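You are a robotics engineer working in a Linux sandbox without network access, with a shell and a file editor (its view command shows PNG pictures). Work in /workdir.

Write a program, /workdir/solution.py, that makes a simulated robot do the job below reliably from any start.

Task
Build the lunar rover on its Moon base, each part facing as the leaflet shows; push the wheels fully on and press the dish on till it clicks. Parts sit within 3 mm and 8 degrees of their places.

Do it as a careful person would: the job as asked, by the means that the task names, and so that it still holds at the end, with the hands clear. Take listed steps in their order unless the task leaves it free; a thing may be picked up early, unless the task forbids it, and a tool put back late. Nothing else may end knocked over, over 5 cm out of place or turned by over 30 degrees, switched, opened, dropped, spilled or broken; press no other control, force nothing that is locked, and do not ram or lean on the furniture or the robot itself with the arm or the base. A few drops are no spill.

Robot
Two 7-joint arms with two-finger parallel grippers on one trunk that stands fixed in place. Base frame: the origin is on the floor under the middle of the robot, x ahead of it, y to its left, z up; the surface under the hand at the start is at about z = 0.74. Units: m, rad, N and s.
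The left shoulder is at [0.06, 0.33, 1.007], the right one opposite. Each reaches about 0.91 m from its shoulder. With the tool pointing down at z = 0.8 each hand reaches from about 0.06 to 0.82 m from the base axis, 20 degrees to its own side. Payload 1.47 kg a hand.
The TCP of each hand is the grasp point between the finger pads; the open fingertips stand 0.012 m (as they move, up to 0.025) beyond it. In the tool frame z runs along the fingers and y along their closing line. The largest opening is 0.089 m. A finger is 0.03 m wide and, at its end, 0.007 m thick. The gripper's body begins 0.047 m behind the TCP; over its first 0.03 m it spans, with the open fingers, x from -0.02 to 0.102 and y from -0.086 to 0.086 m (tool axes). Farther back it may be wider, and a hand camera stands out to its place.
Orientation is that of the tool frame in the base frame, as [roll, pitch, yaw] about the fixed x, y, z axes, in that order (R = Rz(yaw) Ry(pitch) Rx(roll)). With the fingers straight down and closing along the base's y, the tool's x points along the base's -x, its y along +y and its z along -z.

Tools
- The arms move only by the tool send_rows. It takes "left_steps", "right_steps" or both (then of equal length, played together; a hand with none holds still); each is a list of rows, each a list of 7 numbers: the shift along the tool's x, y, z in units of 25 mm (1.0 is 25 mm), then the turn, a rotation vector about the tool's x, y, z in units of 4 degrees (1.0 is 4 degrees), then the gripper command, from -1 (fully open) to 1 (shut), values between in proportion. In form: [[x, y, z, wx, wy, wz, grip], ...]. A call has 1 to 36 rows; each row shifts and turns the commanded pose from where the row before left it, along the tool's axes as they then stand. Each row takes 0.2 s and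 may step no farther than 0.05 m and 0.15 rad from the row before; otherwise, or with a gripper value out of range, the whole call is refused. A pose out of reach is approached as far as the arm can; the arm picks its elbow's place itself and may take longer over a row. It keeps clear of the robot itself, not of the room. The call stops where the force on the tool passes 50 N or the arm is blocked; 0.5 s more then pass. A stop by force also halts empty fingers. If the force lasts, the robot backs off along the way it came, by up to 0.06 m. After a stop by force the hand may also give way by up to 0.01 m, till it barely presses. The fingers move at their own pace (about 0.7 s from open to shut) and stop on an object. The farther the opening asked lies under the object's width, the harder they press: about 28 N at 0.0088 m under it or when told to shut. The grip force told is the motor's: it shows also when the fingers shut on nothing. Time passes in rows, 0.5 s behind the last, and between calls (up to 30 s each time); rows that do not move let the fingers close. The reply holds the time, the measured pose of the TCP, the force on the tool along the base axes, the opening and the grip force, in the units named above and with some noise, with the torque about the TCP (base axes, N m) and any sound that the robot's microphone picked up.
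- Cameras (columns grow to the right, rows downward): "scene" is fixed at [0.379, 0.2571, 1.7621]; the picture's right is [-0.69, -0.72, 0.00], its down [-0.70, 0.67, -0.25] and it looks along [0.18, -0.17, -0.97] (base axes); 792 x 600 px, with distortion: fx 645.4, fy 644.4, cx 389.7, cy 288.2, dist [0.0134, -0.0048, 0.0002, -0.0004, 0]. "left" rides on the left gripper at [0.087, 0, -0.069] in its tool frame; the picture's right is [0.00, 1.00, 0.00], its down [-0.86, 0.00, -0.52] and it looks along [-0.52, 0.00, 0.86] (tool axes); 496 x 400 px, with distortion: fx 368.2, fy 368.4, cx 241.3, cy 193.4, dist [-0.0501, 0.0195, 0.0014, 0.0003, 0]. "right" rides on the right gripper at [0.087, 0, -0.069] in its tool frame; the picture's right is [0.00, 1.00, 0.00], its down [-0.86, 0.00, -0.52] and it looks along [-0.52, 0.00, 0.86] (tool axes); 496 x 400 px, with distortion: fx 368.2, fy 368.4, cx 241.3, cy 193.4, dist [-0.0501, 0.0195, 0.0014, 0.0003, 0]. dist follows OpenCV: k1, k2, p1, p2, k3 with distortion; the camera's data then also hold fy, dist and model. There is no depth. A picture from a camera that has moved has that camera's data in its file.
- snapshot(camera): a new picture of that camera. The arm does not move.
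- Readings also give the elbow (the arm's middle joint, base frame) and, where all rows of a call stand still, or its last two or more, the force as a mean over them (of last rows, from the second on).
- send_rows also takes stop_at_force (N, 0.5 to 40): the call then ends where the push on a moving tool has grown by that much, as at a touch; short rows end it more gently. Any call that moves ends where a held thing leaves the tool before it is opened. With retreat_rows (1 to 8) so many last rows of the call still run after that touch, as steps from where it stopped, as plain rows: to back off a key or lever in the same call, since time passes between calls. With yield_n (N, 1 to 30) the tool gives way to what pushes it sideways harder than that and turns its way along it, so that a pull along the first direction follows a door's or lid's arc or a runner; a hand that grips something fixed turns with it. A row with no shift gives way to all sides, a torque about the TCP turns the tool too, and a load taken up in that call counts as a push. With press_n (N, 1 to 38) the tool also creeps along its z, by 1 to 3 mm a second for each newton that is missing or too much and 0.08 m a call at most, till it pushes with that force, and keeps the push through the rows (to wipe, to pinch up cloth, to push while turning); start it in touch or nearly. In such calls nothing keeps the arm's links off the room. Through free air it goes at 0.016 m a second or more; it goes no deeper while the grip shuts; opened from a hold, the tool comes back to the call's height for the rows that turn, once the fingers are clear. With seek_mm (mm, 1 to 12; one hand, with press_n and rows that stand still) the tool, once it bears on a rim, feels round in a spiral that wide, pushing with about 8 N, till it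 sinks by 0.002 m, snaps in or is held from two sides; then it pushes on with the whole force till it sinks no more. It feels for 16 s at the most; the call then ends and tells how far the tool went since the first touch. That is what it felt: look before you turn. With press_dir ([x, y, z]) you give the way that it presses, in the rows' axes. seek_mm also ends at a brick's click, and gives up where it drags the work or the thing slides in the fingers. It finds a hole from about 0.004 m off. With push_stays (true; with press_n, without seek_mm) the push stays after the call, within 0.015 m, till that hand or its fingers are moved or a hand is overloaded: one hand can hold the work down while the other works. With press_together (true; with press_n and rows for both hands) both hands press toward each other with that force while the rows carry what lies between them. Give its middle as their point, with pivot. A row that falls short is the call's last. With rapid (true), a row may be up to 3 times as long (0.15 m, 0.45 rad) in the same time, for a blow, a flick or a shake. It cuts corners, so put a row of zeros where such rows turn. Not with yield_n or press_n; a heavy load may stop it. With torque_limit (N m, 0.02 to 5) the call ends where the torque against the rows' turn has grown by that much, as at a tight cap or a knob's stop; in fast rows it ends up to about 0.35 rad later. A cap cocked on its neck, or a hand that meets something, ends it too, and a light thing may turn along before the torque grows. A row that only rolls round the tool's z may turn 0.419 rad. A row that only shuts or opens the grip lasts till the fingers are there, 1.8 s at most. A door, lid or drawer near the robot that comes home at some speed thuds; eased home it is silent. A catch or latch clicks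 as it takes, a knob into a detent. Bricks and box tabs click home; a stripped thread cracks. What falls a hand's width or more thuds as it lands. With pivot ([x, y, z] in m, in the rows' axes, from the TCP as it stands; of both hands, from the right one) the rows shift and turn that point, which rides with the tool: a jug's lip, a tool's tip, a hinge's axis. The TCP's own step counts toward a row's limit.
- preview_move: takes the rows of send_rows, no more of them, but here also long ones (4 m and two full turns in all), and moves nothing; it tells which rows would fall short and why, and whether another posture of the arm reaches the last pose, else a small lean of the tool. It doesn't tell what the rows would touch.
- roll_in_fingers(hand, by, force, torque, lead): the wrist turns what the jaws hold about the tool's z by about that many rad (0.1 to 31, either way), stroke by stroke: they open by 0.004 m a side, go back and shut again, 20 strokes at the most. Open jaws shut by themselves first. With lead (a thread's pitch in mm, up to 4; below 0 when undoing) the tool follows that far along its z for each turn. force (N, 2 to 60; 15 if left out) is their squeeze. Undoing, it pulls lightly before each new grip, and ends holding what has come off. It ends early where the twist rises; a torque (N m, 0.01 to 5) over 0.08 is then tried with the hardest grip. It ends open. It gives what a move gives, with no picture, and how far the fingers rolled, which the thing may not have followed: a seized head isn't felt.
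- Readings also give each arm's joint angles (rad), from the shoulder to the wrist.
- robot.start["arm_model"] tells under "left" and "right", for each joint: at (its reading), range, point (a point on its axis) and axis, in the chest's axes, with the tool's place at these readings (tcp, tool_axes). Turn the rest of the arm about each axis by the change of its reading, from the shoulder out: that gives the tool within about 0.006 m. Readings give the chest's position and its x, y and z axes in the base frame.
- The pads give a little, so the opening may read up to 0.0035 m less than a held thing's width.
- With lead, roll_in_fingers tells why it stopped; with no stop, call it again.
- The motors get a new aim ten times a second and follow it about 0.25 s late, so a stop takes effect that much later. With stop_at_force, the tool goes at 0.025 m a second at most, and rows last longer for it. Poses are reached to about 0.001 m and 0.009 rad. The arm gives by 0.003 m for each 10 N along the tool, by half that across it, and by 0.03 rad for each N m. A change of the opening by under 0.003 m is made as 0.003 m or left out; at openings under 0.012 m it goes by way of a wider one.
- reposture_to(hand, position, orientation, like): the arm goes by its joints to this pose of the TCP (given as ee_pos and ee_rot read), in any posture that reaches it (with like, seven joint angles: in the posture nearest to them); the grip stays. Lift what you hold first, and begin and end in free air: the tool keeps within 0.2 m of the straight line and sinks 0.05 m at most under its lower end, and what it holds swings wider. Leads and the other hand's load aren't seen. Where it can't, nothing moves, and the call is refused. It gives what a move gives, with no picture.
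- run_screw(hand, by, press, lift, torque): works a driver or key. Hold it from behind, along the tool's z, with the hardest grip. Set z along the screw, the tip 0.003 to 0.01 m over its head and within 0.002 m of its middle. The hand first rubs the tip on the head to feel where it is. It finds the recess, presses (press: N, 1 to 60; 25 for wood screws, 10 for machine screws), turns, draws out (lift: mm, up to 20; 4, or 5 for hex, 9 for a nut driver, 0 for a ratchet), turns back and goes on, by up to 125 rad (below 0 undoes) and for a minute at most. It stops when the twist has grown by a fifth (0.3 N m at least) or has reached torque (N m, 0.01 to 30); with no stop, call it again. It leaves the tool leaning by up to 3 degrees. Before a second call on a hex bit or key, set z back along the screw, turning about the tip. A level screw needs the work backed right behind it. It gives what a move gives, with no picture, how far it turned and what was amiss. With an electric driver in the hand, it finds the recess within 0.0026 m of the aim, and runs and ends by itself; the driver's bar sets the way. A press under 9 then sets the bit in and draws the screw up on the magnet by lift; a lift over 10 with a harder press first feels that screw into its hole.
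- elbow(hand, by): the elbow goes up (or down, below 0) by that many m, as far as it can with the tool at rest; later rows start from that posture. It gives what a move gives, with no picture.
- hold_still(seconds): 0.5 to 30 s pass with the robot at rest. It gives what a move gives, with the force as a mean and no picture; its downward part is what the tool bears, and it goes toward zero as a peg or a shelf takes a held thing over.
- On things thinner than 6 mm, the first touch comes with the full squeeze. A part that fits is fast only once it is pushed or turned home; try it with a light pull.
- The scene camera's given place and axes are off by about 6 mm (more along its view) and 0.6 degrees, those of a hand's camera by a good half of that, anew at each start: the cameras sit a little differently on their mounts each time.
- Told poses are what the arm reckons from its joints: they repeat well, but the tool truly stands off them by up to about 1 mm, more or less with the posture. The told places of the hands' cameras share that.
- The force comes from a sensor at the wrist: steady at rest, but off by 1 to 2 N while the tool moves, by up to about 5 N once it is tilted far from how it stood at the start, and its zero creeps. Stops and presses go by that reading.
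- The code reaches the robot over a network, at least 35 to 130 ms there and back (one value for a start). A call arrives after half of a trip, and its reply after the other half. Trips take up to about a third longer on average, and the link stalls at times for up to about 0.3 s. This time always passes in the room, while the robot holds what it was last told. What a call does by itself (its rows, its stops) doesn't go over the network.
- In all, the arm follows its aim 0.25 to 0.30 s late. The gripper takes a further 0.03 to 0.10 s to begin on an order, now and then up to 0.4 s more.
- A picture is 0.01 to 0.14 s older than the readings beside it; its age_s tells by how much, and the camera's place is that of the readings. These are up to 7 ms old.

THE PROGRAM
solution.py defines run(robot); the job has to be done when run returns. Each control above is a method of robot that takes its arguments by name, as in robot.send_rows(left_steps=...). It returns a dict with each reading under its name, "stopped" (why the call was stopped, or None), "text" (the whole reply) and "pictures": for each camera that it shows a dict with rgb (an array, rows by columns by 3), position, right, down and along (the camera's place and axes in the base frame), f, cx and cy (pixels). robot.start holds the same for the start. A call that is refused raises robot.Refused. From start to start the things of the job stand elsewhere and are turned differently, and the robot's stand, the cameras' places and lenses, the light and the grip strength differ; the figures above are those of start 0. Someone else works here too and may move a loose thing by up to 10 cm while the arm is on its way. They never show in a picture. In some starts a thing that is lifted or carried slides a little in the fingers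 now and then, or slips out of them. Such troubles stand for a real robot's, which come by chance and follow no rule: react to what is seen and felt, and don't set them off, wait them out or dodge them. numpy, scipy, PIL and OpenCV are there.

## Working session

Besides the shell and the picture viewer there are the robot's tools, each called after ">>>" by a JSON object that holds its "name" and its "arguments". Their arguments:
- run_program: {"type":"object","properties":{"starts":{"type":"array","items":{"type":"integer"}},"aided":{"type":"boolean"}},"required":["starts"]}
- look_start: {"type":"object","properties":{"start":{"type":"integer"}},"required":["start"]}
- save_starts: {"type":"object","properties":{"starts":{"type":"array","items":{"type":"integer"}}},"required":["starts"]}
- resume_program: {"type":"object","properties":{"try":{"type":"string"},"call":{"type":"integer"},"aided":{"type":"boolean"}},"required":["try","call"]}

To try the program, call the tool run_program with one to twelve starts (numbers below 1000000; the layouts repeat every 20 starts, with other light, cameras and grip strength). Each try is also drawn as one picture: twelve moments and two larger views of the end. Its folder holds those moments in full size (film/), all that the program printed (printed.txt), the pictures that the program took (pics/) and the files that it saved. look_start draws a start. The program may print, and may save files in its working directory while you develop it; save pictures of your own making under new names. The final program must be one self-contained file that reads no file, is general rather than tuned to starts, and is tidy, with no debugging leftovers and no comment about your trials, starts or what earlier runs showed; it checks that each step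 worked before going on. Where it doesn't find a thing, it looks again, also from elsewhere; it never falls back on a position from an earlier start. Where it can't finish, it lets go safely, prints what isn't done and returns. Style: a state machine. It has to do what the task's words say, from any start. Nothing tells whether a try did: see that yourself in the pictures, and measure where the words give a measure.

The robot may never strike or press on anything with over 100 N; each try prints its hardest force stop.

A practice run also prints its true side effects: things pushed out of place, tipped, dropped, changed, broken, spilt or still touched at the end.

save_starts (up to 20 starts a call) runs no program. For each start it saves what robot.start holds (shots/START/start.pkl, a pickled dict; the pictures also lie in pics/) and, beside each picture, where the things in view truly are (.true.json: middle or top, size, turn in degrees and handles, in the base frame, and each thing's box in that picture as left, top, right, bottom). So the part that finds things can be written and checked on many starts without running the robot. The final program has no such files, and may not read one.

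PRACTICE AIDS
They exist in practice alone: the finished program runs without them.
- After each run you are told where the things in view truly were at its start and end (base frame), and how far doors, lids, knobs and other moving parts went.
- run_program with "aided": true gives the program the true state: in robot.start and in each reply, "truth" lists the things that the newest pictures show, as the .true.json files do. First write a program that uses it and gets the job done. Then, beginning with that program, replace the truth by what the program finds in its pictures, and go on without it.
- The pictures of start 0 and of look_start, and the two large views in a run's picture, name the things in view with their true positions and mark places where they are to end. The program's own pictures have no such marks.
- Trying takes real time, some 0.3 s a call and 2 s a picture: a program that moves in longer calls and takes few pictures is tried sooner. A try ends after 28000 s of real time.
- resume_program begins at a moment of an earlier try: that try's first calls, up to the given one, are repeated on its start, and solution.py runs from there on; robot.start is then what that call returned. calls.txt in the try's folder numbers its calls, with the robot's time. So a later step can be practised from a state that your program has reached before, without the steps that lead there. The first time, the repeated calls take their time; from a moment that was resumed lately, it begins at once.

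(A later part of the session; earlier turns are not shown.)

```bash
cd /workdir/dev; sed -n 288,330p p8_build.py; cat p6_arm.py
```

```text
    def replan(self, targets, limit):
        """Picks the place that the part goes to most easily as it is now held; tells whether there is any."""
        grip = Grip(inverse(self.held), self.move.grip.width, 0)
        for target in targets:
            cost, end = self.site(self.move.arm, target, [grip], self.move.thing).best(0)
            if cost < limit:
                limit, self.target, self.move.grip, self.move.end = cost, target, grip, end
        return self.move.grip is grip

    # ------------------------------------------------------------ states

    def survey(self):
        """Looks over the whole table, from other places each time, and lists what lies there."""
        views, shift = [], self.surveys % 3
        self.surveys += 1
        for arm in self.arms:
            own = [self.look_from(arm, arm.viewpoint((x, y + 0.05 * shift * arm.side, TABLE), 0.42, 25 * DEG,
                                                     (slant + 4 * shift) * DEG)) for x, y, slant in SURVEY[arm.name]]
            eye = None if arm.name in self.calibrated else calibrate(own)
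            if eye is not None:
                arm.eye = eye
                self.calibrated.add(arm.name)
            for view in own:
                view.eye = arm.eye
            views += own
        overview, standing = Overview(views, self.clutter), [self.base] + self.built
        model = Thing("base", np.eye(4), self.rover(SHAPES)[0])
        found = overview.search([model], [(TABLE, np.ones_like(overview.table))], 1, [], [])
        if not found:
            return self.setback("the base isn't found", self.survey)
        self.move_rover(found[0].pose)
        known = [thing for thing in self.loose if overview.weigh(thing, standing) > 0.6 * SURE[thing.kind]]
        overview.lost = [thing for thing in self.met if thing not in known + standing]
        found = overview.loose_parts(self.missing(known), standing, known, self.doubts)
        self.loose, self.unsure = known + found, [thing for thing in found if self.clutter or not upright(thing)]
        self.met += [thing for thing in found if thing not in self.unsure]
        self.spots = overview.spots()
        if not self.clutter:
            self.extent = np.concatenate([thing.cloud for thing in self.things()])
            self.clutter = overview.as_clutter()
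        return self.choose

# ---------------------------------------------------------------- the arms

UPPER_ARM, FOREARM = 0.298, 0.351
GIVE = 0.3 * MM  # how far the arm gives for each newton
MAX_PRESS = 39  # N
HAND_BALLS = np.array([(0, 0, 0, 25), (0, 0, -40, 45), (0, 40, -85, 45), (0, -40, -85, 45), (80, 0, -70, 35),
                       (0, 0, -140, 50), (0, 0, -195, 50), (0, 0, -247, 55)]) * MM


def pointing(lean, spin):
    """The tool's axes when it is headed by spin and then leant from straight down by lean."""
    return rot(lean) @ rot(EZ * spin) @ DOWN


def lean_of(poses):
    axis = np.cross(-EZ, poses[..., :3, 2])
    return unit(axis) * np.arctan2(np.linalg.norm(axis, axis=-1), -poses[..., 2, 2])[..., None]


def spin_of(poses):
    upright = np.swapaxes(rot(lean_of(poses)), -1, -2) @ poses[..., :3, :3] @ DOWN
    return np.arctan2(upright[..., 1, 0], upright[..., 0, 0])


def corner(side, other, opposite):
    """The angle between two sides of a triangle."""
    return np.arccos(np.clip((side ** 2 + other ** 2 - opposite ** 2) / (2 * side * other), -1, 1))


class Arm:
    """One arm with its gripper and camera. Rows are steps from the pose last asked for: that is aim."""

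    def __init__(self, robot, name):
        self.robot, self.name, self.reply = robot, name, robot.start
        self.side = 1 if name == "left" else -1
        self.shoulder = np.array([0.06, 0.33 * self.side, self.reply["chest position"][2]])
        self.aim = self.home = self.tool
        self.parking = frame((0.42, 0.43 * self.side, 1.04), pointing((0, 0, 0), np.pi))
        self.grip = -1.0
        self.eye = np.eye(4)
        self.zero = np.zeros(3)  # what the wrist read before its last touch

    def read(self, what):
        return np.array(self.reply[f"{self.name}_{what}"], float)

    @property
    def tool(self):
        return frame(self.read("ee_pos"), Rotation.from_euler("xyz", self.read("ee_rot")).as_matrix())

    @property
    def opening(self):
        return float(self.read("opening"))

    @property
    def force(self):
        return self.read("wrist_force")

    def wrist(self, poses):
        """Where the wrist is for these tool poses, seen from the shoulder."""
        along = poses[..., :3, 2]
        back = self.shoulder - (poses[..., :3, 3] - 0.247 * along)
        return 0.076 * unit(back - np.sum(back * along, -1, keepdims=True) * along) - back

    def balls(self, pose):
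        """Hand and forearm at a tool pose, as balls: their middles and radii."""
        wrist = self.wrist(pose)
        out, angle = unit(wrist), corner(UPPER_ARM, np.linalg.norm(wrist), FOREARM)
        elbow = UPPER_ARM * (np.cos(angle) * out + np.sin(angle) * unit(EZ - out[2] * out))
        return (np.r_[apply(pose, HAND_BALLS[:, :3]), self.shoulder + np.linspace(wrist, elbow, 6)],
                np.r_[HAND_BALLS[:, 3], np.full(6, 0.06)])

    def posture(self, poses):
        """For tool poses: how far the wrist is from the shoulder, its roll from one stop, and the spin for that."""
        out = self.wrist(poses)
        bearing = np.arctan2(out[..., 1], out[..., 0])
        roll = (self.side * (spin_of(poses) - bearing)) % (2 * np.pi)
        return np.linalg.norm(out, axis=-1), roll, bearing + self.side * roll

    def joints(self, pose, spin):
        """Roughly the joint angles that give a tool pose with the elbow up."""
        wrist = self.wrist(pose)
        reach, bearing = np.linalg.norm(wrist), np.arctan2(wrist[1], wrist[0])
        shoulder = np.arccos(wrist[2] / reach) - corner(UPPER_ARM, reach, FOREARM) - 10.2 * DEG
        elbow = 202.9 * DEG - corner(UPPER_ARM, FOREARM, reach)
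        lean = np.arcsin(pose[:2, 2] @ unit(wrist[:2]))
        return np.array([-self.side * bearing, shoulder, 0, elbow, 0, np.pi - shoulder - elbow - lean,
                         self.side * (spin - bearing) - np.pi])

    @property
    def spin(self):
        """The tool's heading, with the whole turns that the wrist has made."""
        _, roll, spin = self.posture(self.aim)
        turns = round((self.read("joint angles")[6] + np.pi - roll) / (2 * np.pi))
        return spin + self.side * 2 * np.pi * turns

    def row(self, start, end):
        twist = twist_of(inverse(start) @ end)
        return [*(twist[:3] / 0.025).tolist(), *(twist[3:] / (4 * DEG)).tolist(), self.grip]

    def arrive(self, reply, goal):
        """Takes in the reply to a move; tells whether the tool got to its goal."""
        self.reply = reply
        distance, angle = gap_between(goal, self.tool)
        arrived = not reply["stopped"] and distance < 4 * MM and angle < 2.5 * DEG
        self.aim = goal @ nudge(twist_of(inverse(goal) @ self.tool) * (0.5 if arrived else 1.0))
        return arrived

    def send(self, poses, **options):
        """Goes through the poses, a row to each; tells whether it got to the last."""
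        for first in range(0, len(poses), 36):
            chain = [self.aim] + poses[first:first + 36]
            rows = [self.row(start, end) for start, end in zip(chain, chain[1:])]
            if not self.arrive(self.robot.send_rows(**{f"{self.name}_steps": rows}, **options), chain[-1]):
                return False
        return True

    def path(self, start, goals, pace=0.035):
        """Poses in straight lines through the goals, turning the way round that the wrist allows."""
        poses, spin = [], self.spin if start is self.aim else self.posture(start)[2]
        for goal in goals:
            turn = wrap(spin_of(goal) - spin)
            if abs(turn) > 10 * DEG:
                turn = self.posture(goal)[2] - spin
            shift, lean = goal[:3, 3] - start[:3, 3], lean_of(goal) - lean_of(start)
            count = int(max(np.linalg.norm(shift) / pace, (abs(turn) + np.linalg.norm(lean)) / 0.145)) + 1
            for share in np.arange(1, count + 1) / count:
                axes = pointing(lean_of(start) + share * lean, spin + share * turn)
                poses.append(frame(start[:3, 3] + share * shift, axes))
            poses.append(goal)
            start, spin = goal, spin + turn
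        return poses

    def glide(self, *goals, pace=0.035, **options):
        return self.send(self.path(self.aim, goals, pace), **options)

    def swing(self, goal):
        """Goes through free air in short stages by the joints, so that the elbow stays up."""
        poses = self.path(self.aim, [goal], pace=0.01)
        spins = np.unwrap([self.spin, *spin_of(np.array(poses))])[1:]
        stages = int(gap_between(self.aim, goal)[0] / 0.13) + 1
        for k in np.arange(1, stages + 1) * len(poses) // stages - 1:
            angles = Rotation.from_matrix(poses[k][:3, :3]).as_euler("xyz")
            try:
                reply = self.robot.reposture_to(hand=self.name, position=poses[k][:3, 3].tolist(),
                                                orientation=angles.tolist(),
                                                like=self.joints(poses[k], spins[k]).tolist())
            except self.robot.Refused:
                return self.glide(goal)
            if not self.arrive(reply, poses[k]) and reply["stopped"]:
                return False
        return self.send([goal])

    def settle(self, goal):
        """Takes out the last millimetre by what the arm reads."""
        for _ in range(2):
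            distance, angle = gap_between(goal, self.tool)
            if distance > 0.6 * MM or angle > 0.7 * DEG:
                self.aim = self.tool
                self.send([goal])

    def touch(self, goal, leeway=5 * MM):
        """Comes straight down on something; tells whether it is felt at the goal, or no more than leeway sooner."""
        self.glide(shifted(goal, EZ * (self.aim[2, 3] - goal[2, 3])))
        self.zero = self.force
        self.glide(shifted(goal, EZ * 2 * MM), pace=0.003, stop_at_force=2)
        for _ in range(9):
            if self.force[2] - self.zero[2] > 0.9:
                return self.tool[2, 3] - goal[2, 3] < leeway
            self.send([shifted(self.aim, -EZ * 0.7 * MM)])
        return False

    def creep(self, way, step):
        """A small step along a way, giving way to what pushes from the side."""
        aside = np.cross(np.cross(way, self.force - self.zero), way)
        self.send([shifted(self.aim, way * step + aside * 0.5 * MM / max(1.0, np.linalg.norm(aside)))])

        """The fingers go that far apart with the next rows; 0 grips."""
        self.grip = float(np.clip(1 - 2 * opening / OPEN, -1, 1))

    def spread(self, opening):
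        self.set_grip(opening)
        self.send([self.aim])

    def pause(self):
        self.reply = self.robot.hold_still(seconds=0.5)

    def look(self):
        self.pause()
        picture = self.robot.snapshot(camera=self.name)["pictures"][self.name]
        return View(picture, self.read("ee_pos"), self.opening, self.eye)

    def viewpoint(self, target, distance, roll, slant):
        """The tool pose whose camera looks at the target from that far, slant off straight down."""
        out = np.array(target) - self.shoulder
        heading = np.arctan2(out[1], out[0]) + self.side * roll
        camera = rot(EZ * heading) @ rot(EY * (CAMERA_PITCH - slant)) @ DOWN @ MOUNT[:3, :3]
        return frame(target - distance * camera[:, 2], camera) @ inverse(MOUNT)


def push(arms, shifts, rows=1):
    """Shifts several hands at once; tells whether a click was heard."""
    steps = {f"{arm.name}_steps": [arm.row(arm.tool, shifted(arm.tool, shift / rows))] * rows
             for arm, shift in zip(arms, shifts)}
    reply = arms[0].robot.send_rows(**steps)
    for arm in arms:
        arm.reply = reply
        arm.aim = arm.tool
    return any(sound in str(reply.get("heard")) for sound in ("click", "snap"))


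def press_down(holder, presser):
    """Presses harder step by step until it clicks, the holder keeping the balance; tells whether it clicked."""
    arms, lowest, clicked = (holder, presser), presser.tool[2, 3] - 7 * MM, False
    for _ in range(50):
        hold, load = (arm.force - arm.zero for arm in arms)
        if clicked or load[2] > MAX_PRESS or presser.tool[2, 3] < lowest:
            break
        steps = np.clip((0.6 * load[2] + 3.5 - hold[2]) * GIVE, -0.5 * MM, MM), 0.7 * MM * (hold[2] > 0.5 * load[2])
        clicked = push(arms, [force * (1, 1, 0) * GIVE / 4 - EZ * step for force, step in zip((hold, load), steps)])
    push(arms, [EZ * (arm.force - arm.zero)[2] * GIVE for arm in arms], rows=8)
    push(arms, [EZ * 0.024] * 2, rows=8)
    return clicked
```

```bash
cd /workdir/dev; cat tail.py x8.py lib.py show.py build.sh ed.py
```

```text
# ---- dev: logging and checkpoints
import pickle,time,os,sys
np.set_printoptions(suppress=True,linewidth=220)
LOG={'views':[],'fits':[],'states':[]}; CK={}; _F=None
def log(*a):
    global _F
    _F=_F or open('dev.txt','w'); print(*a,file=_F,flush=True)
def tw(T): t=twist_of(T); return '%s %s'%((t[:3]*1e3).round(1),(t[3:]/DEG).round(1))
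class Spy:
    def __init__(s,r): s.r=r; s.start=r.start; s.Refused=r.Refused; s.n=0; s.pic=0; s.last=r.start
    def __getattr__(s,k):
        f=getattr(s.r,k)
        def g(**a):
            s.n+=1
            try: r=f(**a)
            except s.Refused as e: log('   #%d REFUSED'%s.n,k,str(e)[:200]); raise
            s.last=r
            if k=='snapshot': s.pic+=1
            if k=='hold_still' and r.get('heard'): log('   heard',r['heard'])
            if k=='reposture_to':
                h=a['hand']; j=np.array(r[h+'_joint angles']); extra={x:y for x,y in r.items() if not x.startswith(('left','right','chest')) and x not in('text','clock','pictures','truth') and not x.startswith('stop')}
                if VERBOSE or r['stopped'] or extra or abs(j[2])>.5: log('   #%d t%.1f'%(s.n,r['clock']),'repost',h[0],r[h+'_ee_pos'],'err',((np.array(r[h+'_ee_pos'])-a['position'])*1e3).round(1),j.round(2),'like',np.round(a['like'],2),r['stopped'] or '',extra or '')
            if k=='send_rows':
                h='left' if 'left_steps' in a else 'right'; o={x:y for x,y in a.items() if 'steps' not in x}
                extra={x:y for x,y in r.items() if not x.startswith(('left','right','chest')) and x not in('text','clock','pictures','truth') and not x.startswith('stop')}
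                if r['stopped'] or extra or VERBOSE or 'press_n' in o or sys._getframe(3).f_code.co_name in('insert','touch','draw_back') or sys._getframe(4).f_code.co_name in('insert','draw_back'): log('   #%d t%.0f'%(s.n,r['clock']),h[0],len(a[h+'_steps']),{x:y for x,y in o.items() if x!='press_dir'} or '',r[h+'_ee_pos'],'F',r[h+'_wrist_force'],'o',r[h+'_opening'],(r['stopped'] or '').replace('the force on the tool changed by as much as was asked','force').split(';')[0][:120],extra or '')
            return r
        return g
VERBOSE=False
_look=Arm.look
def look(s):
    v=_look(s); v.truth=s.robot.last.get('truth') or []; v.id=len(LOG['views'])
    if isinstance(v.truth,dict): v.truth=v.truth.get('things',[])
    LOG['views'].append(dict(cam=s.name,pic=s.robot.pic,tool=v.tool,opening=v.opening,eye=s.eye,truth=v.truth,focal=v.focal,centre=v.centre,dist=v.dist,clock=s.reply['clock'],joints=s.read('joint angles')))
    return v
Arm.look=look
_locate=locate
def locate(shape,pose,view,slack,others=(),**k):
    p,q=_locate(shape,pose,view,slack,others,**k)
    who=sys._getframe(1).f_code.co_name
    if who=='locate_in': who=sys._getframe(2).f_code.co_name
    if who not in QUIET:
        log('   v%d %s sup %.2f moved'%(view.id,who,q),tw(inverse(pose)@p))
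        LOG['fits'].append(dict(view=view.id,who=who,shape={k:v for k,v in shape.__dict__.items() if k not in('cloud','specks')},pose=p,prior=pose,support=q,others=[(t.kind,t.pose) for t in others]))
    return p,q
QUIET=('likeness','seen_in_place','<listcomp>')
_send=Arm.send
def send(s,poses,**o):
    ok=_send(s,poses,**o)
    if not ok and not s.reply['stopped'] and not o: log('   SHORT',s.name,tw(inverse(poses[-1])@s.tool),s.read('joint angles'),s.reply['text'][-300:])
    return ok
Arm.send=send
def dump(b):
    rs=[(a,a.robot,a.reply) for a in b.arms]
    for a,_,r in rs: a.robot=None; a.reply={k:v for k,v in r.items() if k!='pictures'}
    def enc(o,memo):
        if id(o) in memo: return ('ref',id(o))
        if type(o).__name__ in('Builder','Arm','Thing','Place','Move','Grip'):
            memo[id(o)]=1; return ('obj',id(o),type(o).__name__,{k:enc(v if k!='clutter' else v and {-99:0},memo) for k,v in o.__dict__.items()})
        if isinstance(o,Spy): return ('robot',)
        if isinstance(o,(tuple,)) and any(type(v).__name__ in('Arm','Thing','Place') for v in o): return ('list',[enc(v,memo) for v in o])
        if isinstance(o,Shape):
            for k,v in SHAPES.items():
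                if v is o: return ('shape',k)
            return ('noshape',)
        if isinstance(o,list): return ('list',[enc(v,memo) for v in o])
        if isinstance(o,dict): return ('dict',{k:enc(v,memo) for k,v in o.items()})
        return ('val',o)
    d=pickle.dumps(enc(b,{}))
    for a,r,p in rs: a.robot=r; a.reply=p
    return d
def load(d,robot):
    memo={}
    def dec(e):
        if e[0]=='ref': return memo[e[1]]
        if e[0]=='shape': return SHAPES[e[1]]
        if e[0]=='robot': return robot
        if e[0]=='noshape': return None
        if e[0]=='obj':
            o=memo[e[1]]=object.__new__(globals()[e[2]]); o.__dict__.update({k:dec(v) for k,v in e[3].items()}); return o
        if e[0]=='list': return [dec(v) for v in e[1]]
        if e[0]=='dict': return {k:dec(v) for k,v in e[1].items()}
        return e[1]
    old=dec(pickle.loads(d)); b=Builder(robot); b.__dict__.update(old.__dict__)
    for a in b.arms: a.robot=robot
    return b
RESUME=None; STOP=None; HOOK=None
def run(robot):
    spy=Spy(robot); t0=time.time()
    if RESUME:
        name,d=pickle.load(open('/workdir/runs/%s/ck.pkl'%RESUME[0],'rb'))[RESUME[1]]
        b=load(d,spy); state=getattr(b,name); spy.n=RESUME[1]
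    else: b=Builder(spy); state=b.survey
    try:
        if HOOK: state=HOOK(b,state)
        while state:
            n=state.__name__
            try: CK[spy.n]=(n,dump(b))
            except Exception as e: log('dump failed',e)
            if STOP and STOP(b,n): break
            m=b.move; extra=''
            if n=='approach': extra='%s %s cost %.1f w%.0f lean %.0f/%.0f roll %.0f/%.0f'%(m.arm.name,(m.thing.pose[:3,3]*1e3).round(),m.cost,m.grip.width*1e3,*[np.linalg.norm(lean_of(p@m.grip.pose))/DEG for p in(m.start,m.end)],*[m.arm.posture(p@m.grip.pose)[1]/DEG for p in(m.start,m.end)])
            if n=='release': extra='off '+tw(inverse(b.tool_for(0)@b.held)@m.arm.tool@b.held)
            log('#%d t%.0f r%.0f'%(spy.n,spy.last.get('clock',0) or 0,time.time()-t0),n.upper(),b.place.kind if b.place else '',extra)
            try: state=state()
            except robot.Refused as refusal:
                again=b.survey if b.held is None else b.put_aside
                state=None if state==b.finish else b.setback(f"refused: {refusal}",again)
            if n=='survey': log('   base',tw(b.base.pose),' '.join('%s(%.0f,%.0f,%.0f)%s'%(t.kind[:4],*t.middle*1e3,'' if upright(t) else '!') for t in b.loose))
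    finally:
        pickle.dump(LOG,open('log.pkl','wb')); pickle.dump(CK,open('ck.pkl','wb'))
        print('real %.0f s, calls %d, pics %d'%(time.time()-t0,spy.n,spy.pic))

_sb=Builder.setback
def setback(b,reason,state):
    log('!! SETBACK',reason); return _sb(b,reason,state)
Builder.setback=setback
_error=Builder.error
def error(b,place,pose):
    e=_error(b,place,pose)
    if sys._getframe(1).f_code.co_name=='judge': log('   judge',place.kind,'short %.1f aside %.1f turn %.1f sup %.2f'%(e[0]*1e3,e[1]*1e3,e[2]/DEG,LOG['fits'][-1]['support']))
    return e
Builder.error=error

_cl=closer_look
def closer_look(thing,view,others):
    p,q=_cl(thing,view,others); log('   v%d closer %s score %.2f moved'%(view.id,thing.kind,q),tw(inverse(thing.pose)@p))
    LOG['fits'].append(dict(view=view.id,who='closer',shape={k:v for k,v in thing.shape.__dict__.items() if k not in('cloud','specks')},pose=p,prior=thing.pose,support=q,others=[(t.kind,t.pose) for t in others]))
    return p,q
_sip=seen_in_place
def seen_in_place(thing,views,others):
    p,q=_sip(thing,views,others)
    for v in views: LOG['fits'].append(dict(view=v.id,who='inplace',shape={k:v for k,v in thing.shape.__dict__.items() if k not in('cloud','specks')},pose=p,prior=thing.pose,support=q,others=[(t.kind,t.pose) for t in others]))
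    return p,q
_push=push
def push(arms,shifts,rows=1):
    c=_push(arms,shifts,rows); log('   push',[(a.force-a.zero).round(1).tolist() for a in arms],[round(a.tool[2,3]*1e3,1) for a in arms],arms[0].reply.get('heard') or '',arms[0].reply['stopped'] or ''); return c
# test of the recovery: some parts are let fall once on their way
import random
DROPS=[]; RND=random.Random(0)
def HOOK(b,state):
    RND.seed(int(b.robot.start['left_ee_pos'][0]*1e4)+int(b.robot.start['right_ee_pos'][1]*1e4)*1000)
    DROPS.extend(RND.sample(['wheel','fender','fender','seat','console','camera','mast','dish'],3))
    if b.robot.start['right_ee_pos'][0]>0 and RND.random()<.6: DROPS[1:]=['chassis']
    log('drops',DROPS)
    return state
_carry=Builder.carry
def carry(b):
    kind=b.move.thing.kind
    if kind not in DROPS or b.target is not b.place or b.misses: return _carry(b)
    DROPS.remove(kind); arm=b.move.arm; b.make_way(arm)
    goal=b.tool_for(b.target.depth+GATE); top=b.room(b.move.thing).top_along(arm.aim[:3,3],goal[:3,3],.13)
    st=shifted(arm.aim,EZ*b.headroom(arm,arm.aim,top)); en=shifted(goal,EZ*b.headroom(arm,goal,top))
    ok=arm.glide(st); P=arm.path(arm.aim,[en],pace=.02); k=RND.randrange(1,max(2,len(P)//2))
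    ok=ok and arm.send(P[:k])
    if ok:
        arm.set_grip(OPEN); arm.send(P[k:k+3]); arm.spread(0); log('DROPPED',kind,'at',(P[k]@b.held)[:3,3].round(3))
    return b.setback("the way was cut short",b.put_aside)
Builder.carry=carry
import pickle,json,glob,sys,os,time
_here=os.path.dirname(os.path.abspath(__file__))
for _f in sorted(glob.glob(_here+'/p[0-9]_*.py')): exec(compile(open(_f).read(),_f,'exec'))
np.set_printoptions(suppress=True,linewidth=200)
def start(s): return pickle.load(open(f'/workdir/shots/{s}/start.pkl','rb'))
def from_truth(o):
    k=[k for k in ('base','chassis','wheel','fender','seat','console','camera','mast','dish') if k in o['name']]
    if not k: return None
    k=k[0]; c=o['centre']; z=o['foot_top_z'][0]
    if k=='wheel': return Thing(k,planar(c[0],c[1],z+.0267,o['yaw']*DEG))
    off={'chassis':(0,7.5,0),'fender':(-12.8,0,0),'camera':(0,3.6,0)}.get(k,(0,0,0))
    return Thing(k,planar(c[0],c[1],z,o.get('yaw',0)*DEG)@frame(np.array(off)*MM))
def truth(s):
    seen={}
    for f in glob.glob(f'/workdir/shots/{s}/pics/*.true.json'):
        for o in json.load(open(f))['things']: seen[(o['name'],tuple(o['centre']))]=o
    out=[t for t in map(from_truth,seen.values()) if t]
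    f=[t for t in out if t.kind=='fender']; fy=np.median([yaw_of(t.pose) for t in f])
    for t in out:
        if t.kind=='wheel': t.pose=planar(*t.pose[:3,3],fy)
    return out
def draw(view,things,scale=2,crop=None,gamma=1):
    im=cv2.resize((255*(np.clip(view.rgb,0,255)/255)**gamma).astype(np.uint8),None,fx=scale,fy=scale,interpolation=cv2.INTER_CUBIC)
    inv=inverse(view.pose)
    for t in things:
        tr=Trace(t.shape,inv@t.pose,view,view.blockers([q for q in things if q is not t]),6/scale)
        for u in (tr.pixels+.5)*scale-.5: cv2.circle(im,(int(u[0]*16),int(u[1]*16)),12,(255,0,255),-1,cv2.LINE_AA,4)
    return np.ascontiguousarray(im[::-1,::-1])
def mont(ims,cols,name='/workdir/pics/m.png'):
    h=max(i.shape[0] for i in ims); w=max(i.shape[1] for i in ims)
    ims=[np.pad(i,((0,h-i.shape[0]),(0,w-i.shape[1]),(0,0))) for i in ims]; ims+=[np.zeros_like(ims[0])]*(-len(ims)%cols)
    cv2.imwrite(name,np.vstack([np.hstack(ims[i:i+cols]) for i in range(0,len(ims),cols)])[...,::-1])
class Run:
    def __init__(s,name):
        s.dir=sorted(glob.glob(f'/workdir/runs/{name}*'))[0]; s.log=pickle.load(open(s.dir+'/log.pkl','rb'))
        s.pics=[f for f in sorted(glob.glob(s.dir+'/pics/*.png'),key=lambda f:int(os.path.basename(f).split('_')[0])) if not os.path.basename(f).startswith('000')]
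        s.pics=s.pics[len(s.pics)-max(v['pic'] for v in s.log['views']):]
    def view(s,i):
        d=s.log['views'][i]; C=d['tool']@MOUNT
        p=dict(rgb=cv2.imread(s.pics[d['pic']-1])[...,::-1],f=d['focal'][0],fy=d['focal'][1],cx=d['centre'][0],cy=d['centre'][1],dist=d['dist'],right=C[:3,0],down=C[:3,1],along=C[:3,2])
        eye=d['eye'] if not np.allclose(d['eye'],np.eye(4)) else [v['eye'] for v in s.log['views'] if v['cam']==d['cam']][-1]
        v=View(p,d['tool'][:3,3],d['opening'],eye); v.truth=d['truth']; v.id=i; v.cam=d['cam']; return v
    def fits(s,i):
        out=[]
        for f in s.log['fits']:
            if f['view']==i:
                sh=Shape(); sh.__dict__.update(f['shape']); out.append(type('F',(),dict(f,shape=sh,others=[Thing(*o) for o in f['others']]))())
        return out
def survey(name):
    r=Run(name); n=8 if int(name[:3])>=15 else 4; V=[r.view(i) for i in range(n)]
    for vs in (V[:n//2],V[n//2:]):
        eye=calibrate(vs)
        if eye is None: print('NO CALIBRATION',name); continue
        for v in vs: v.eye=eye
    T=[]
    for v in V:
        for o in v.truth:
            t=from_truth(o)
            if t and not any(q.kind==t.kind and np.linalg.norm(q.middle-t.middle)<.012 for q in T): T.append(t)
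    if not T: T=truth(int(r.dir.split('start')[1])%20)
    fy=np.median([yaw_of(t.pose) for t in T if t.kind=='fender'])
    for t in T:
        if t.kind=='wheel': t.pose=planar(*t.pose[:3,3],fy)
    return V,T
def checkpoint(run,call=None,name=None,k=0):
    ck=pickle.load(open(run.dir+'/ck.pkl','rb'))
    if call is None: call=[c for c,(n,_) in ck.items() if n==name][k]
    memo={}
    def dec(e):
        if e[0]=='ref': return memo[e[1]]
        if e[0]=='shape': return SHAPES[e[1]]
        if e[0] in('robot','noshape'): return None
        if e[0]=='obj':
            o=memo[e[1]]=object.__new__(globals()[e[2]]); o.__dict__.update({k:dec(v) for k,v in e[3].items()}); return o
        if e[0]=='list': return [dec(v) for v in e[1]]
        if e[0]=='dict': return {k:dec(v) for k,v in e[1].items()}
        return e[1]
    return dec(pickle.loads(ck[call][1]))
def tw(T): t=twist_of(T); return '%s %s'%((t[:3]*1e3).round(1),(t[3:]/DEG).round(1))
from lib import *
r=Run(sys.argv[1]); ids=eval(sys.argv[2]); cols=int(sys.argv[3]); sc=float(sys.argv[4]); ims=[]
for i in ids:
    v=r.view(i); im=draw(v,r.fits(i) if len(sys.argv)<6 else [],sc,gamma=.8)
    cv2.putText(im,'v%d '%i+' '.join('%.2f'%f.support for f in r.fits(i)),(5,im.shape[0]-8),0,.6,(255,255,0),2); ims.append(im)
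mont(ims,cols)
#!/bin/bash
# build.sh            -> final solution.py ; build.sh tail.py stub.py x.py -> dev build
cd /workdir/dev
python3 - "$@" <<'P'
import glob,sys
parts=sorted(glob.glob('p[0-9]_*.py'))+sys.argv[1:]
open('../solution.py','w').write('\n\n\n'.join(open(p).read().strip('\n') for p in parts)+'\n')
P
python3 -m py_compile ../solution.py && wc -l ../solution.py
def sub(f,a,b):
    s=open(f).read(); assert s.count(a)>=1,(f,a); open(f,'w').write(s.replace(a,b))
def between(f,a,b,new):
    s=open(f).read(); i=s.index(a); j=s.index(b,i) if b else len(s); open(f,'w').write(s[:i]+new+s[j:])
```

```bash
cd /workdir/runs/023_start335; ls | head -20; wc dev.txt printed.txt calls.txt; cat printed.txt | cut -c1-220 | head -80
```

```text
calls.txt
ck.pkl
dev.txt
film
film.png
log.pkl
pics
printed.txt
solution.py
   771   8314  49128 dev.txt
    27    140    781 printed.txt
  2543  10172  61071 calls.txt
  3341  18626 110980 total
chassis: the way was cut short
chassis: the fingers met something
chassis: the fingers met something
chassis: slid in the fingers
seat: not found
seat: didn't go on
console: the fingers met something
console: no table felt under it
console: no table felt under it
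console: no table felt under it
console: the fingers met something
console: no table felt under it
console: slid in the fingers
console: the way was cut short
dish: didn't click
dish: the rover isn't where it was
dish: the base isn't found
dish: the base isn't found
dish: the base isn't found
dish: the base isn't found
dish: the base isn't found
dish: the base isn't found
dish: the base isn't found
dish: the base isn't found
dish: the base isn't found
Not done: the dish's click
real 4311 s, calls 2545, pics 337
```

```bash
cd /workdir/runs/023_start335; grep -n "PRESS" dev.txt; awk '/ PRESS /{f=1} f{print; c++} c>75{exit}' dev.txt | cut -c1-200
```

```text
707:#1971 t0 r2976 PRESS dish 
#1971 t0 r2976 PRESS dish 
   v261 find_rover sup 0.63 moved [-2.8 -0.3 -0.1] [0.2 0.1 0. ]
   #1980 t2760 r 1  [0.5985, 0.0174, 0.8323] F [1.0, 0.8, 2.7] o 0.0  
   #1981 t2761 r 1  [0.5985, 0.0174, 0.8322] F [0.5, 0.2, 4.0] o 0.0  
   v262 find_rover sup 0.64 moved [ 2.2 -1.8 -0. ] [-0.1  0.2 -0.1]
   #1990 t2772 l 4 {'stop_at_force': 2} [0.4287, 0.0866, 0.9073] F [-0.2, 0.4, 1.1] o 0.0 stopped in row 4 (left hand): force 
   #1991 t2773 l 1  [0.4288, 0.0865, 0.9072] F [-0.4, 0.6, 3.3] o 0.0  
   push [[0.1, -0.4, 1.9], [0.0, -0.2, 2.2]] [np.float64(832.2), np.float64(907.2)]  
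   push [[-0.8, -0.7, 3.7], [-0.4, 0.2, 4.0]] [np.float64(832.2), np.float64(907.2)]  
   push [[-0.4, -0.7, 3.7], [-0.6, 0.3, 5.6]] [np.float64(832.2), np.float64(907.2)]  
   push [[-1.3, -0.9, 5.1], [-0.5, 0.1, 5.6]] [np.float64(832.2), np.float64(907.1)]  
   push [[-1.8, -1.2, 6.6], [-0.6, 0.5, 7.1]] [np.float64(832.2), np.float64(907.2)]  
   push [[-1.6, -1.4, 6.8], [-0.7, 0.3, 8.7]] [np.float64(832.2), np.float64(907.1)]  
   push [[-1.5, -0.7, 7.5], [-0.7, 0.2, 8.6]] [np.float64(832.1), np.float64(907.1)]  
   push [[-1.3, -0.7, 7.4], [-0.8, 0.5, 10.0]] [np.float64(832.1), np.float64(907.1)]  
   push [[-0.2, -0.2, 8.4], [-0.7, 0.5, 11.6]] [np.float64(832.2), np.float64(907.1)]  
   push [[-0.1, -0.5, 8.3], [-0.7, 0.6, 11.6]] [np.float64(832.2), np.float64(907.1)]  
   push [[-1.0, -0.8, 9.5], [-1.1, 0.5, 13.1]] [np.float64(832.2), np.float64(907.3)]  
   push [[-0.6, -0.5, 9.6], [-1.3, 0.5, 14.7]] [np.float64(832.1), np.float64(907.2)]  
   push [[-1.3, -1.2, 10.8], [-1.2, 0.4, 15.8]] [np.float64(832.1), np.float64(907.2)]  
   push [[-2.1, -1.9, 12.6], [-1.3, 0.5, 15.8]] [np.float64(832.1), np.float64(907.1)]  
   push [[-2.1, -1.7, 12.4], [-1.5, 0.4, 17.6]] [np.float64(832.1), np.float64(907.1)]  
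   push [[-2.3, -1.7, 12.4], [-1.5, 0.5, 19.2]] [np.float64(832.1), np.float64(907.1)]  
   push [[-2.8, -2.0, 13.9], [-1.4, 0.6, 19.2]] [np.float64(832.1), np.float64(907.1)]  
   push [[-2.8, -1.2, 15.0], [-1.5, 0.7, 20.6]] [np.float64(832.1), np.float64(907.2)]  
   push [[-0.8, -0.7, 14.4], [-1.5, 0.8, 22.1]] [np.float64(832.1), np.float64(907.1)]  
   push [[-1.0, -0.4, 14.2], [-1.5, 1.0, 22.2]] [np.float64(832.1), np.float64(907.1)]  
   #2012 t2792 l 1  [0.4272, 0.0863, 0.8921] F [-0.2, 0.3, 1.4] o 0.0  {'heard': 'crash, thud, thud, thud, thud'}
   push [[0.1, -0.1, 0.0], [0.1, -0.3, 0.2]] [np.float64(821.6), np.float64(892.1)] crash, thud, thud, thud, thud 
   #2013 t2795 l 8  [0.4271, 0.0864, 0.892] F [0.0, 0.3, 1.3] o 0.0  {'heard': 'thud, thud'}
   push [[0.3, 0.0, -0.1], [0.3, -0.3, 0.1]] [np.float64(820.3), np.float64(892.0)] thud, thud 
   push [[0.2, -0.3, -0.2], [0.0, -0.1, 0.0]] [np.float64(844.6), np.float64(915.8)]  
!! SETBACK didn't click
#2025 t2813 r3408 INSPECT dish 
   v263 find_rover sup 0.12 moved [-0.6 37.4  0.7] [ 0.7  0.6 -1.8]
   v264 find_rover sup 0.14 moved [-10.   38.5   0.1] [0.3 0.3 3.7]
!! SETBACK the rover isn't where it was
#2047 t0 r3444 SURVEY dish 
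!! SETBACK the base isn't found
   base [523.4  37.3 740. ] [  -0.    -0.  -103.7] 
#2104 t0 r3525 SURVEY dish 
!! SETBACK the base isn't found
   base [523.4  37.3 740. ] [  -0.    -0.  -103.7] 
#2158 t0 r3624 SURVEY dish 
!! SETBACK the base isn't found
   base [523.4  37.3 740. ] [  -0.    -0.  -103.7] 
#2211 t0 r3717 SURVEY dish 
!! SETBACK the base isn't found
   base [523.4  37.3 740. ] [  -0.    -0.  -103.7] 
#2265 t0 r3802 SURVEY dish 
!! SETBACK the base isn't found
   base [523.4  37.3 740. ] [  -0.    -0.  -103.7] 
#2319 t0 r3899 SURVEY dish 
!! SETBACK the base isn't found
   base [523.4  37.3 740. ] [  -0.    -0.  -103.7] 
#2372 t0 r3989 SURVEY dish 
!! SETBACK the base isn't found
   base [523.4  37.3 740. ] [  -0.    -0.  -103.7] 
#2426 t0 r4080 SURVEY dish 
!! SETBACK the base isn't found
   base [523.4  37.3 740. ] [  -0.    -0.  -103.7] 
#2480 t0 r4181 SURVEY dish 
!! SETBACK the base isn't found
   base [523.4  37.3 740. ] [  -0.    -0.  -103.7] 
#2533 t0 r4281 FINISH dish 
```

```bash
cd /workdir/runs/023_start335; grep -E "^#|SETBACK|judge|DROPPED|heard" dev.txt | cut -c1-150 | grep -vE "GRASP|ALIGN|INSERT|CARRY" | head -190
```

```text
#0 t0 r0 SURVEY chassis 
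#43 t0 r80 CHOOSE chassis 
#43 t0 r80 APPROACH chassis left [510. 367. 744.] cost 0.3 w85 lean 0/0 roll 171/19
DROPPED chassis at [0.517 0.23  0.809]
!! SETBACK the way was cut short
#63 t91 r114 PUT_ASIDE chassis 
#64 t92 r115 SURVEY chassis 
#114 t0 r162 CHOOSE chassis 
#114 t0 r162 EXAMINE chassis 
#134 t0 r198 CHOOSE chassis 
#134 t0 r198 EXAMINE chassis 
#150 t0 r229 CHOOSE chassis 
#150 t0 r229 EXAMINE chassis 
#166 t0 r266 CHOOSE chassis 
#166 t0 r266 APPROACH chassis left [495. 248. 741.] cost 0.8 w85 lean 0/0 roll 295/199
!! SETBACK the fingers met something
#175 t266 r283 SURVEY chassis 
#225 t0 r330 CHOOSE chassis 
#225 t0 r330 EXAMINE chassis 
#245 t0 r363 CHOOSE chassis 
#245 t0 r363 EXAMINE chassis 
#261 t0 r404 CHOOSE chassis 
#261 t0 r404 APPROACH chassis left [495. 248. 741.] cost 6.7 w85 lean 0/0 roll 297/199
!! SETBACK the fingers met something
#270 t415 r423 SURVEY chassis 
#321 t0 r473 CHOOSE chassis 
#321 t0 r473 EXAMINE chassis 
#341 t0 r508 CHOOSE chassis 
#341 t0 r508 EXAMINE chassis 
#356 t0 r544 CHOOSE chassis 
#356 t0 r544 APPROACH chassis left [495. 248. 741.] cost 7.1 w85 lean 0/0 roll 294/198
!! SETBACK slid in the fingers
#417 t623 r638 RELEASE chassis off [0.8 0.8 0.5] [ 0.3 -0.1  0. ]
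   judge chassis short 0.0 aside 1.2 turn 0.2 sup 0.71
#422 t0 r643 CHOOSE chassis 
#422 t0 r646 APPROACH wheel left [ 444. -198.  771.] cost 2.0 w53 lean 0/0 roll 319/298
#467 t686 r711 RELEASE wheel off [ 0.5  0.6 -1.2] [ 0.1 -0.5  0. ]
   judge wheel short 0.3 aside 0.1 turn 0.3 sup 0.73
#472 t0 r716 CHOOSE wheel 
#472 t0 r720 APPROACH wheel left [ 448. -148.  771.] cost 2.0 w53 lean 0/0 roll 316/103
#517 t749 r796 RELEASE wheel off [0.9 0.4 0.3] [ 0.2 -0.1 -0. ]
   judge wheel short 0.3 aside 0.2 turn 0.8 sup 0.79
#522 t0 r801 CHOOSE wheel 
#522 t0 r805 APPROACH wheel right [ 439. -248.  771.] cost 2.9 w53 lean 0/0 roll 289/321
#572 t819 r892 RELEASE wheel off [-0.1 -0.   1.7] [-0.1 -0.1  0.4]
   judge wheel short 0.3 aside 0.3 turn 1.3 sup 0.84
#577 t0 r899 CHOOSE wheel 
#577 t0 r899 APPROACH wheel right [ 434. -297.  771.] cost 2.0 w53 lean 0/0 roll 282/134
#623 t881 r975 RELEASE wheel off [-1.5 -0.4 -0.7] [-0.1  0.2  0.1]
   judge wheel short 0.3 aside 0.1 turn 0.9 sup 0.73
#628 t0 r980 CHOOSE wheel 
#628 t0 r980 APPROACH fender right [ 539. -146.  744.] cost 5.3 w40 lean 0/0 roll 205/50
#657 t923 r1027 RELEASE fender off [ 0.  -0.5  0.6] [0.1 0.  0.2]
   judge fender short 0.6 aside 1.2 turn 1.2 sup 0.83
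#662 t0 r1034 CHOOSE fender 
#662 t0 r1034 APPROACH fender right [ 633. -155.  744.] cost 5.2 w40 lean 0/0 roll 21/240
#694 t972 r1082 RELEASE fender off [0.2 0.2 0.6] [-0.1  0.1 -0.1]
   judge fender short 0.8 aside 1.2 turn 1.5 sup 0.77
#699 t0 r1087 CHOOSE fender 
#699 t0 r1088 APPROACH fender right [ 532. -219.  744.] cost 5.5 w40 lean 0/0 roll 17/44
#733 t1021 r1136 RELEASE fender off [-0.3  0.4  0.4] [-0.2  0.1  0. ]
   judge fender short 0.4 aside 1.0 turn 3.8 sup 0.80
#738 t0 r1142 CHOOSE fender 
#738 t0 r1142 APPROACH fender right [ 626. -227.  744.] cost 5.1 w40 lean 0/0 roll 194/235
#768 t1066 r1192 RELEASE fender off [-0.3 -0.   0.5] [-0.1  0.1 -0. ]
   judge fender short 0.8 aside 0.8 turn 3.6 sup 0.78
#773 t0 r1197 CHOOSE fender 
#773 t0 r1197 APPROACH seat left [597. 241. 744.] cost 0.0 w6 lean 0/0 roll 283/289
#817 t1124 r1272 RELEASE seat off [ 0.9 -0.6  0.7] [0.3 0.1 0. ]
   judge seat short 0.5 aside 0.8 turn 0.9 sup 0.66
#822 t0 r1278 CHOOSE seat 
!! SETBACK not found
#822 t0 r1278 SURVEY seat 
#873 t0 r1323 CHOOSE seat 
#873 t0 r1323 EXAMINE seat 
#893 t0 r1355 CHOOSE seat 
#893 t0 r1356 APPROACH seat left [541. 238. 742.] cost 0.1 w6 lean 1/0 roll 107/105
!! SETBACK didn't go on
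#924 t1267 r1415 DRAW_BACK seat 
#945 t1289 r1460 RELEASE seat off [-2.8 -0.2 -0. ] [-0.1  0.1  0.3]
   judge seat short 0.5 aside 0.8 turn 0.5 sup 0.69
#950 t0 r1466 CHOOSE seat 
#950 t0 r1467 APPROACH console left [446. 224. 750.] cost 24.3 w28 lean 19/60 roll 25/82
!! SETBACK the fingers met something
#959 t1311 r1478 SURVEY console 
#1009 t0 r1521 CHOOSE console 
#1009 t0 r1521 EXAMINE console 
#1028 t0 r1550 CHOOSE console 
#1028 t0 r1551 APPROACH console left [449. 226. 750.] cost 29.2 w28 lean 20/60 roll 29/82
#1049 t1436 r1589 SET_DOWN console 
!! SETBACK no table felt under it
#1060 t1447 r1600 PUT_ASIDE console 
#1065 t1454 r1608 SET_DOWN console 
#1074 t0 r1623 SURVEY console 
#1124 t0 r1665 CHOOSE console 
#1124 t0 r1665 EXAMINE console 
#1144 t0 r1695 CHOOSE console 
#1144 t0 r1697 APPROACH console left [447. 224. 750.] cost 31.0 w28 lean 18/60 roll 26/86
#1166 t1600 r1732 SET_DOWN console 
!! SETBACK no table felt under it
#1177 t1611 r1740 PUT_ASIDE console 
#1183 t1620 r1749 SET_DOWN console 
#1192 t0 r1763 SURVEY console 
#1242 t0 r1807 CHOOSE console 
#1242 t0 r1807 EXAMINE console 
#1262 t0 r1836 CHOOSE console 
#1262 t0 r1837 APPROACH console left [446. 223. 750.] cost 26.8 w28 lean 17/60 roll 26/92
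#1285 t1767 r1875 SET_DOWN console 
!! SETBACK no table felt under it
#1296 t1778 r1886 PUT_ASIDE console 
#1302 t1786 r1894 SET_DOWN console 
#1311 t0 r1911 SURVEY console 
#1361 t0 r1954 CHOOSE console 
#1361 t0 r1954 EXAMINE console 
#1380 t0 r1985 CHOOSE console 
#1380 t0 r1986 APPROACH console left [443. 224. 750.] cost 25.3 w28 lean 17/60 roll 25/88
!! SETBACK the fingers met something
#1388 t1911 r2007 SURVEY console 
#1438 t0 r2074 CHOOSE console 
#1438 t0 r2074 EXAMINE console 
#1458 t0 r2113 CHOOSE console 
#1458 t0 r2115 APPROACH console left [444. 224. 751.] cost 40.8 w28 lean 17/60 roll 26/85
#1479 t2043 r2170 SET_DOWN console 
!! SETBACK no table felt under it
#1490 t2053 r2184 PUT_ASIDE console 
#1495 t2061 r2196 SET_DOWN console 
#1504 t0 r2217 SURVEY console 
#1554 t0 r2274 CHOOSE console 
#1554 t0 r2274 EXAMINE console 
#1574 t0 r2311 CHOOSE console 
#1574 t0 r2313 APPROACH console left [442. 224. 750.] cost 34.4 w28 lean 15/60 roll 26/195
!! SETBACK slid in the fingers
#1602 t2216 r2363 SET_DOWN console 
#1613 t0 r2376 CHOOSE console 
#1613 t0 r2376 APPROACH console left [625. 169. 740.] cost 0.7 w16 lean 0/0 roll 105/289
   #1626 t2249 l 3  [0.5495, 0.0899, 0.902] F [-0.7, 0.8, 0.9] o 0.0889  {'heard': 'thud'}
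DROPPED console at [0.56  0.102 0.854]
!! SETBACK the way was cut short
#1627 t2251 r2398 PUT_ASIDE console 
#1628 t2252 r2399 INSPECT console 
   judge wheel short 0.1 aside 0.1 turn 0.4 sup 0.45
   judge wheel short 0.6 aside 0.3 turn 0.3 sup 0.66
   judge wheel short 0.2 aside 0.2 turn 1.2 sup 0.62
   judge fender short 0.1 aside 0.3 turn 4.2 sup 0.72
   judge fender short -0.1 aside 0.5 turn 4.3 sup 0.63
   judge fender short -0.1 aside 0.4 turn 4.1 sup 0.69
   judge fender short -0.1 aside 0.4 turn 4.3 sup 0.69
   judge seat short 0.3 aside 0.4 turn 0.4 sup 0.75
   judge seat short 0.3 aside 0.2 turn 0.7 sup 0.74
#1648 t0 r2420 SURVEY console 
#1704 t0 r2475 CHOOSE console 
#1704 t0 r2475 EXAMINE console 
#1724 t0 r2513 CHOOSE console 
#1724 t0 r2521 APPROACH console right [571. 112. 761.] cost 10.5 w24 lean 5/0 roll 146/258
#1738 t0 r2551 CHOOSE console 
#1738 t0 r2559 APPROACH console left [570. 114. 762.] cost 11.6 w24 lean 10/10 roll 276/18
#1769 t2467 r2619 SET_DOWN console 
#1784 t0 r2637 CHOOSE console 
#1784 t0 r2644 APPROACH console left [701. 129. 748.] cost 7.1 w28 lean 0/0 roll 18/103
#1804 t2518 r2679 SET_DOWN console 
#1815 t0 r2693 CHOOSE console 
#1815 t0 r2701 APPROACH console left [710. 157. 748.] cost 32.6 w28 lean 30/60 roll 271/203
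#1848 t2585 r2772 RELEASE console off [ 0.5 -0.   0.1] [-0.   0.4  0.2]
   judge console short 0.3 aside 0.2 turn 0.5 sup 0.82
#1853 t0 r2779 CHOOSE console 
#1853 t0 r2779 APPROACH camera left [667. 247. 744.] cost 2.6 w15 lean 0/0 roll 193/205
#1885 t2632 r2833 RELEASE camera off [1.  0.6 0.8] [ 0.1  0.2 -0.1]
   judge camera short -0.1 aside 0.3 turn 1.0 sup 0.66
#1890 t0 r2840 CHOOSE camera 
#1890 t0 r2840 APPROACH mast right [ 628. -317.  744.] cost 1.6 w12 lean 0/0 roll 330/212
#1927 t2687 r2902 RELEASE mast off [0.6 0.5 0.7] [-0.1  0.1 -0.2]
   judge mast short 0.2 aside 0.6 turn 0.7 sup 0.64
#1932 t0 r2910 CHOOSE mast 
#1932 t0 r2911 APPROACH dish right [ 533. -307.  744.] cost 3.0 w12 lean 0/0 roll 333/287
#1966 t2736 r2969 RELEASE dish off [-0.5  0.1  1.6] [-0.   0.4 -0.1]
   judge dish short 0.5 aside 0.1 turn 0.9 sup 0.75
#1971 t0 r2976 CHOOSE dish 
#1971 t0 r2976 PRESS dish 
   #2012 t2792 l 1  [0.4272, 0.0863, 0.8921] F [-0.2, 0.3, 1.4] o 0.0  {'heard': 'crash, thud, thud, thud, thud'}
   #2013 t2795 l 8  [0.4271, 0.0864, 0.892] F [0.0, 0.3, 1.3] o 0.0  {'heard': 'thud, thud'}
!! SETBACK didn't click
#2025 t2813 r3408 INSPECT dish 
!! SETBACK the rover isn't where it was
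#2047 t0 r3444 SURVEY dish 
!! SETBACK the base isn't found
#2104 t0 r3525 SURVEY dish 
!! SETBACK the base isn't found
#2158 t0 r3624 SURVEY dish 
!! SETBACK the base isn't found
#2211 t0 r3717 SURVEY dish 
```

```bash
cd /workdir/dev; python3 show.py 023_start335 "[260,261,262,263,264]" 3 1.1; grep -n -B3 -A3 "2012" ../runs/023_start335/calls.txt | head -20; ls ../runs/023_start335/film; cd ../runs; for r in 01[4-9]_* 02*; do if grep -q "push" $r/dev.txt 2>/dev/null; then echo "== $r"; grep "push \[" $r/dev.txt | grep -B1 -E "snap|crash|click" | sed 's/np.float64//g' | cut -c1-140; fi; done
```

```text
2009-2009 2789.9 s send_rows
2010-2010 2791.5 s send_rows
2011-2011 2794.6 s send_rows
2012:2012 2796.8 s send_rows
2013-2013 2797.8 s send_rows
2014-2014 2799.5 s reposture_to
2015-2015 2801.2 s reposture_to
00_0s.png
01_83s.png
02_136s.png
03_302s.png
04_614s.png
05_934s.png
06_1153s.png
07_1579s.png
08_2156s.png
09_2797s.png
10_3102s.png
11_3515s.png
== 017_start202
   push [[-2.6, 1.6, 11.3], [-1.6, -0.3, 13.3]] [(832.6), (906.9)]  
   push [[-2.5, 1.6, 11.4], [-1.4, -0.2, 14.4]] [(832.6), (906.1)] snap 
== 017_start219
   push [[-1.7, -1.6, 14.1], [-2.1, 0.9, 21.1]] [(832.2), (907.7)]  
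   push [[-2.5, -2.3, 16.0], [-1.8, 1.0, 21.5]] [(832.2), (906.7)] snap 
== 019_start229
   push [[-1.4, -1.1, 14.4], [-1.7, 1.4, 21.4]] [(832.7), (906.6)]  
   push [[-0.5, 0.0, 15.2], [-2.4, 1.0, 21.7]] [(832.7), (905.8)] snap 
== 020_start240
   push [[-0.6, -0.9, 8.8], [-1.5, 0.8, 11.9]] [(831.3), (906.9)]  
   push [[-1.3, -1.5, 10.3], [-1.7, 0.8, 12.1]] [(831.3), (906.1)] snap 
== 020_start247
   push [[-1.1, 0.2, 13.2], [-1.3, 0.0, 18.1]] [(832.1), (906.7)]  
   push [[-1.9, 1.9, 15.6], [-1.2, 0.2, 19.4]] [(832.1), (906.1)] snap 
== 020_start249
   push [[-2.1, -0.8, 11.6], [-1.8, 0.1, 15.5]] [(833.2), (907.2)]  
   push [[-2.3, -1.0, 11.8], [-1.7, 0.0, 14.5]] [(833.2), (906.1)] snap 
== 020_start250
   push [[-1.9, -1.2, 10.2], [-0.5, 1.3, 13.3]] [(831.4), (907.5)]  
   push [[-1.9, -1.1, 10.1], [-0.9, 1.4, 13.9]] [(831.4), (906.8)] snap 
== 020_start251
   push [[-1.8, -2.1, 11.6], [-1.3, 0.4, 13.4]] [(832.4), (907.6)]  
   push [[-1.9, -2.1, 11.5], [-1.6, 0.0, 13.9]] [(832.4), (906.7)] snap 
== 022_start312
   push [[-1.0, 1.6, 11.3], [-1.7, -0.7, 12.1]] [(832.2), (907.7)]  
   push [[-0.9, 1.5, 11.2], [-1.5, -0.4, 12.4]] [(832.2), (906.9)] snap 
== 022_start313
   push [[-1.9, -0.8, 9.3], [-0.9, 0.9, 11.5]] [(833.4), (907.0)]  
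   push [[-1.9, -0.7, 9.4], [-0.8, 1.5, 11.9]] [(833.4), (906.1)] snap 
== 022_start316
   push [[-2.6, -1.3, 14.4], [-1.3, 1.6, 19.7]] [(832.2), (907.2)]  
   push [[-2.5, -1.1, 14.3], [-1.0, 1.0, 18.5]] [(832.2), (906.3)] snap 
== 023_start320
   push [[-0.3, -0.4, 9.9], [-1.0, 0.6, 12.6]] [(832.4), (906.6)]  
   push [[-0.1, -0.3, 9.9], [-0.9, 1.0, 13.4]] [(832.4), (905.8)] snap 
== 023_start321
   push [[-2.6, -1.0, 11.2], [-1.1, 0.7, 13.8]] [(832.6), (907.0)]  
   push [[-0.6, -0.3, 10.9], [-1.2, 0.8, 14.5]] [(832.6), (906.1)] snap 
== 023_start323
   push [[-2.7, -3.3, 13.5], [-1.5, 0.4, 19.1]] [(832.5), (907.1)]  
   push [[-1.1, -1.4, 12.4], [-1.7, 0.5, 18.0]] [(832.5), (906.1)] snap 
== 023_start324
   push [[-1.6, -1.1, 13.1], [-2.3, 0.7, 18.9]] [(833.0), (907.2)]  
   push [[-2.5, -1.2, 14.7], [-2.6, 1.1, 20.8]] [(833.0), (906.5)] snap 
== 023_start335
   push [[-1.0, -0.4, 14.2], [-1.5, 1.0, 22.2]] [(832.1), (907.1)]  
   push [[0.1, -0.1, 0.0], [0.1, -0.3, 0.2]] [(821.6), (892.1)] crash, thud, thud, thud, thud 
```

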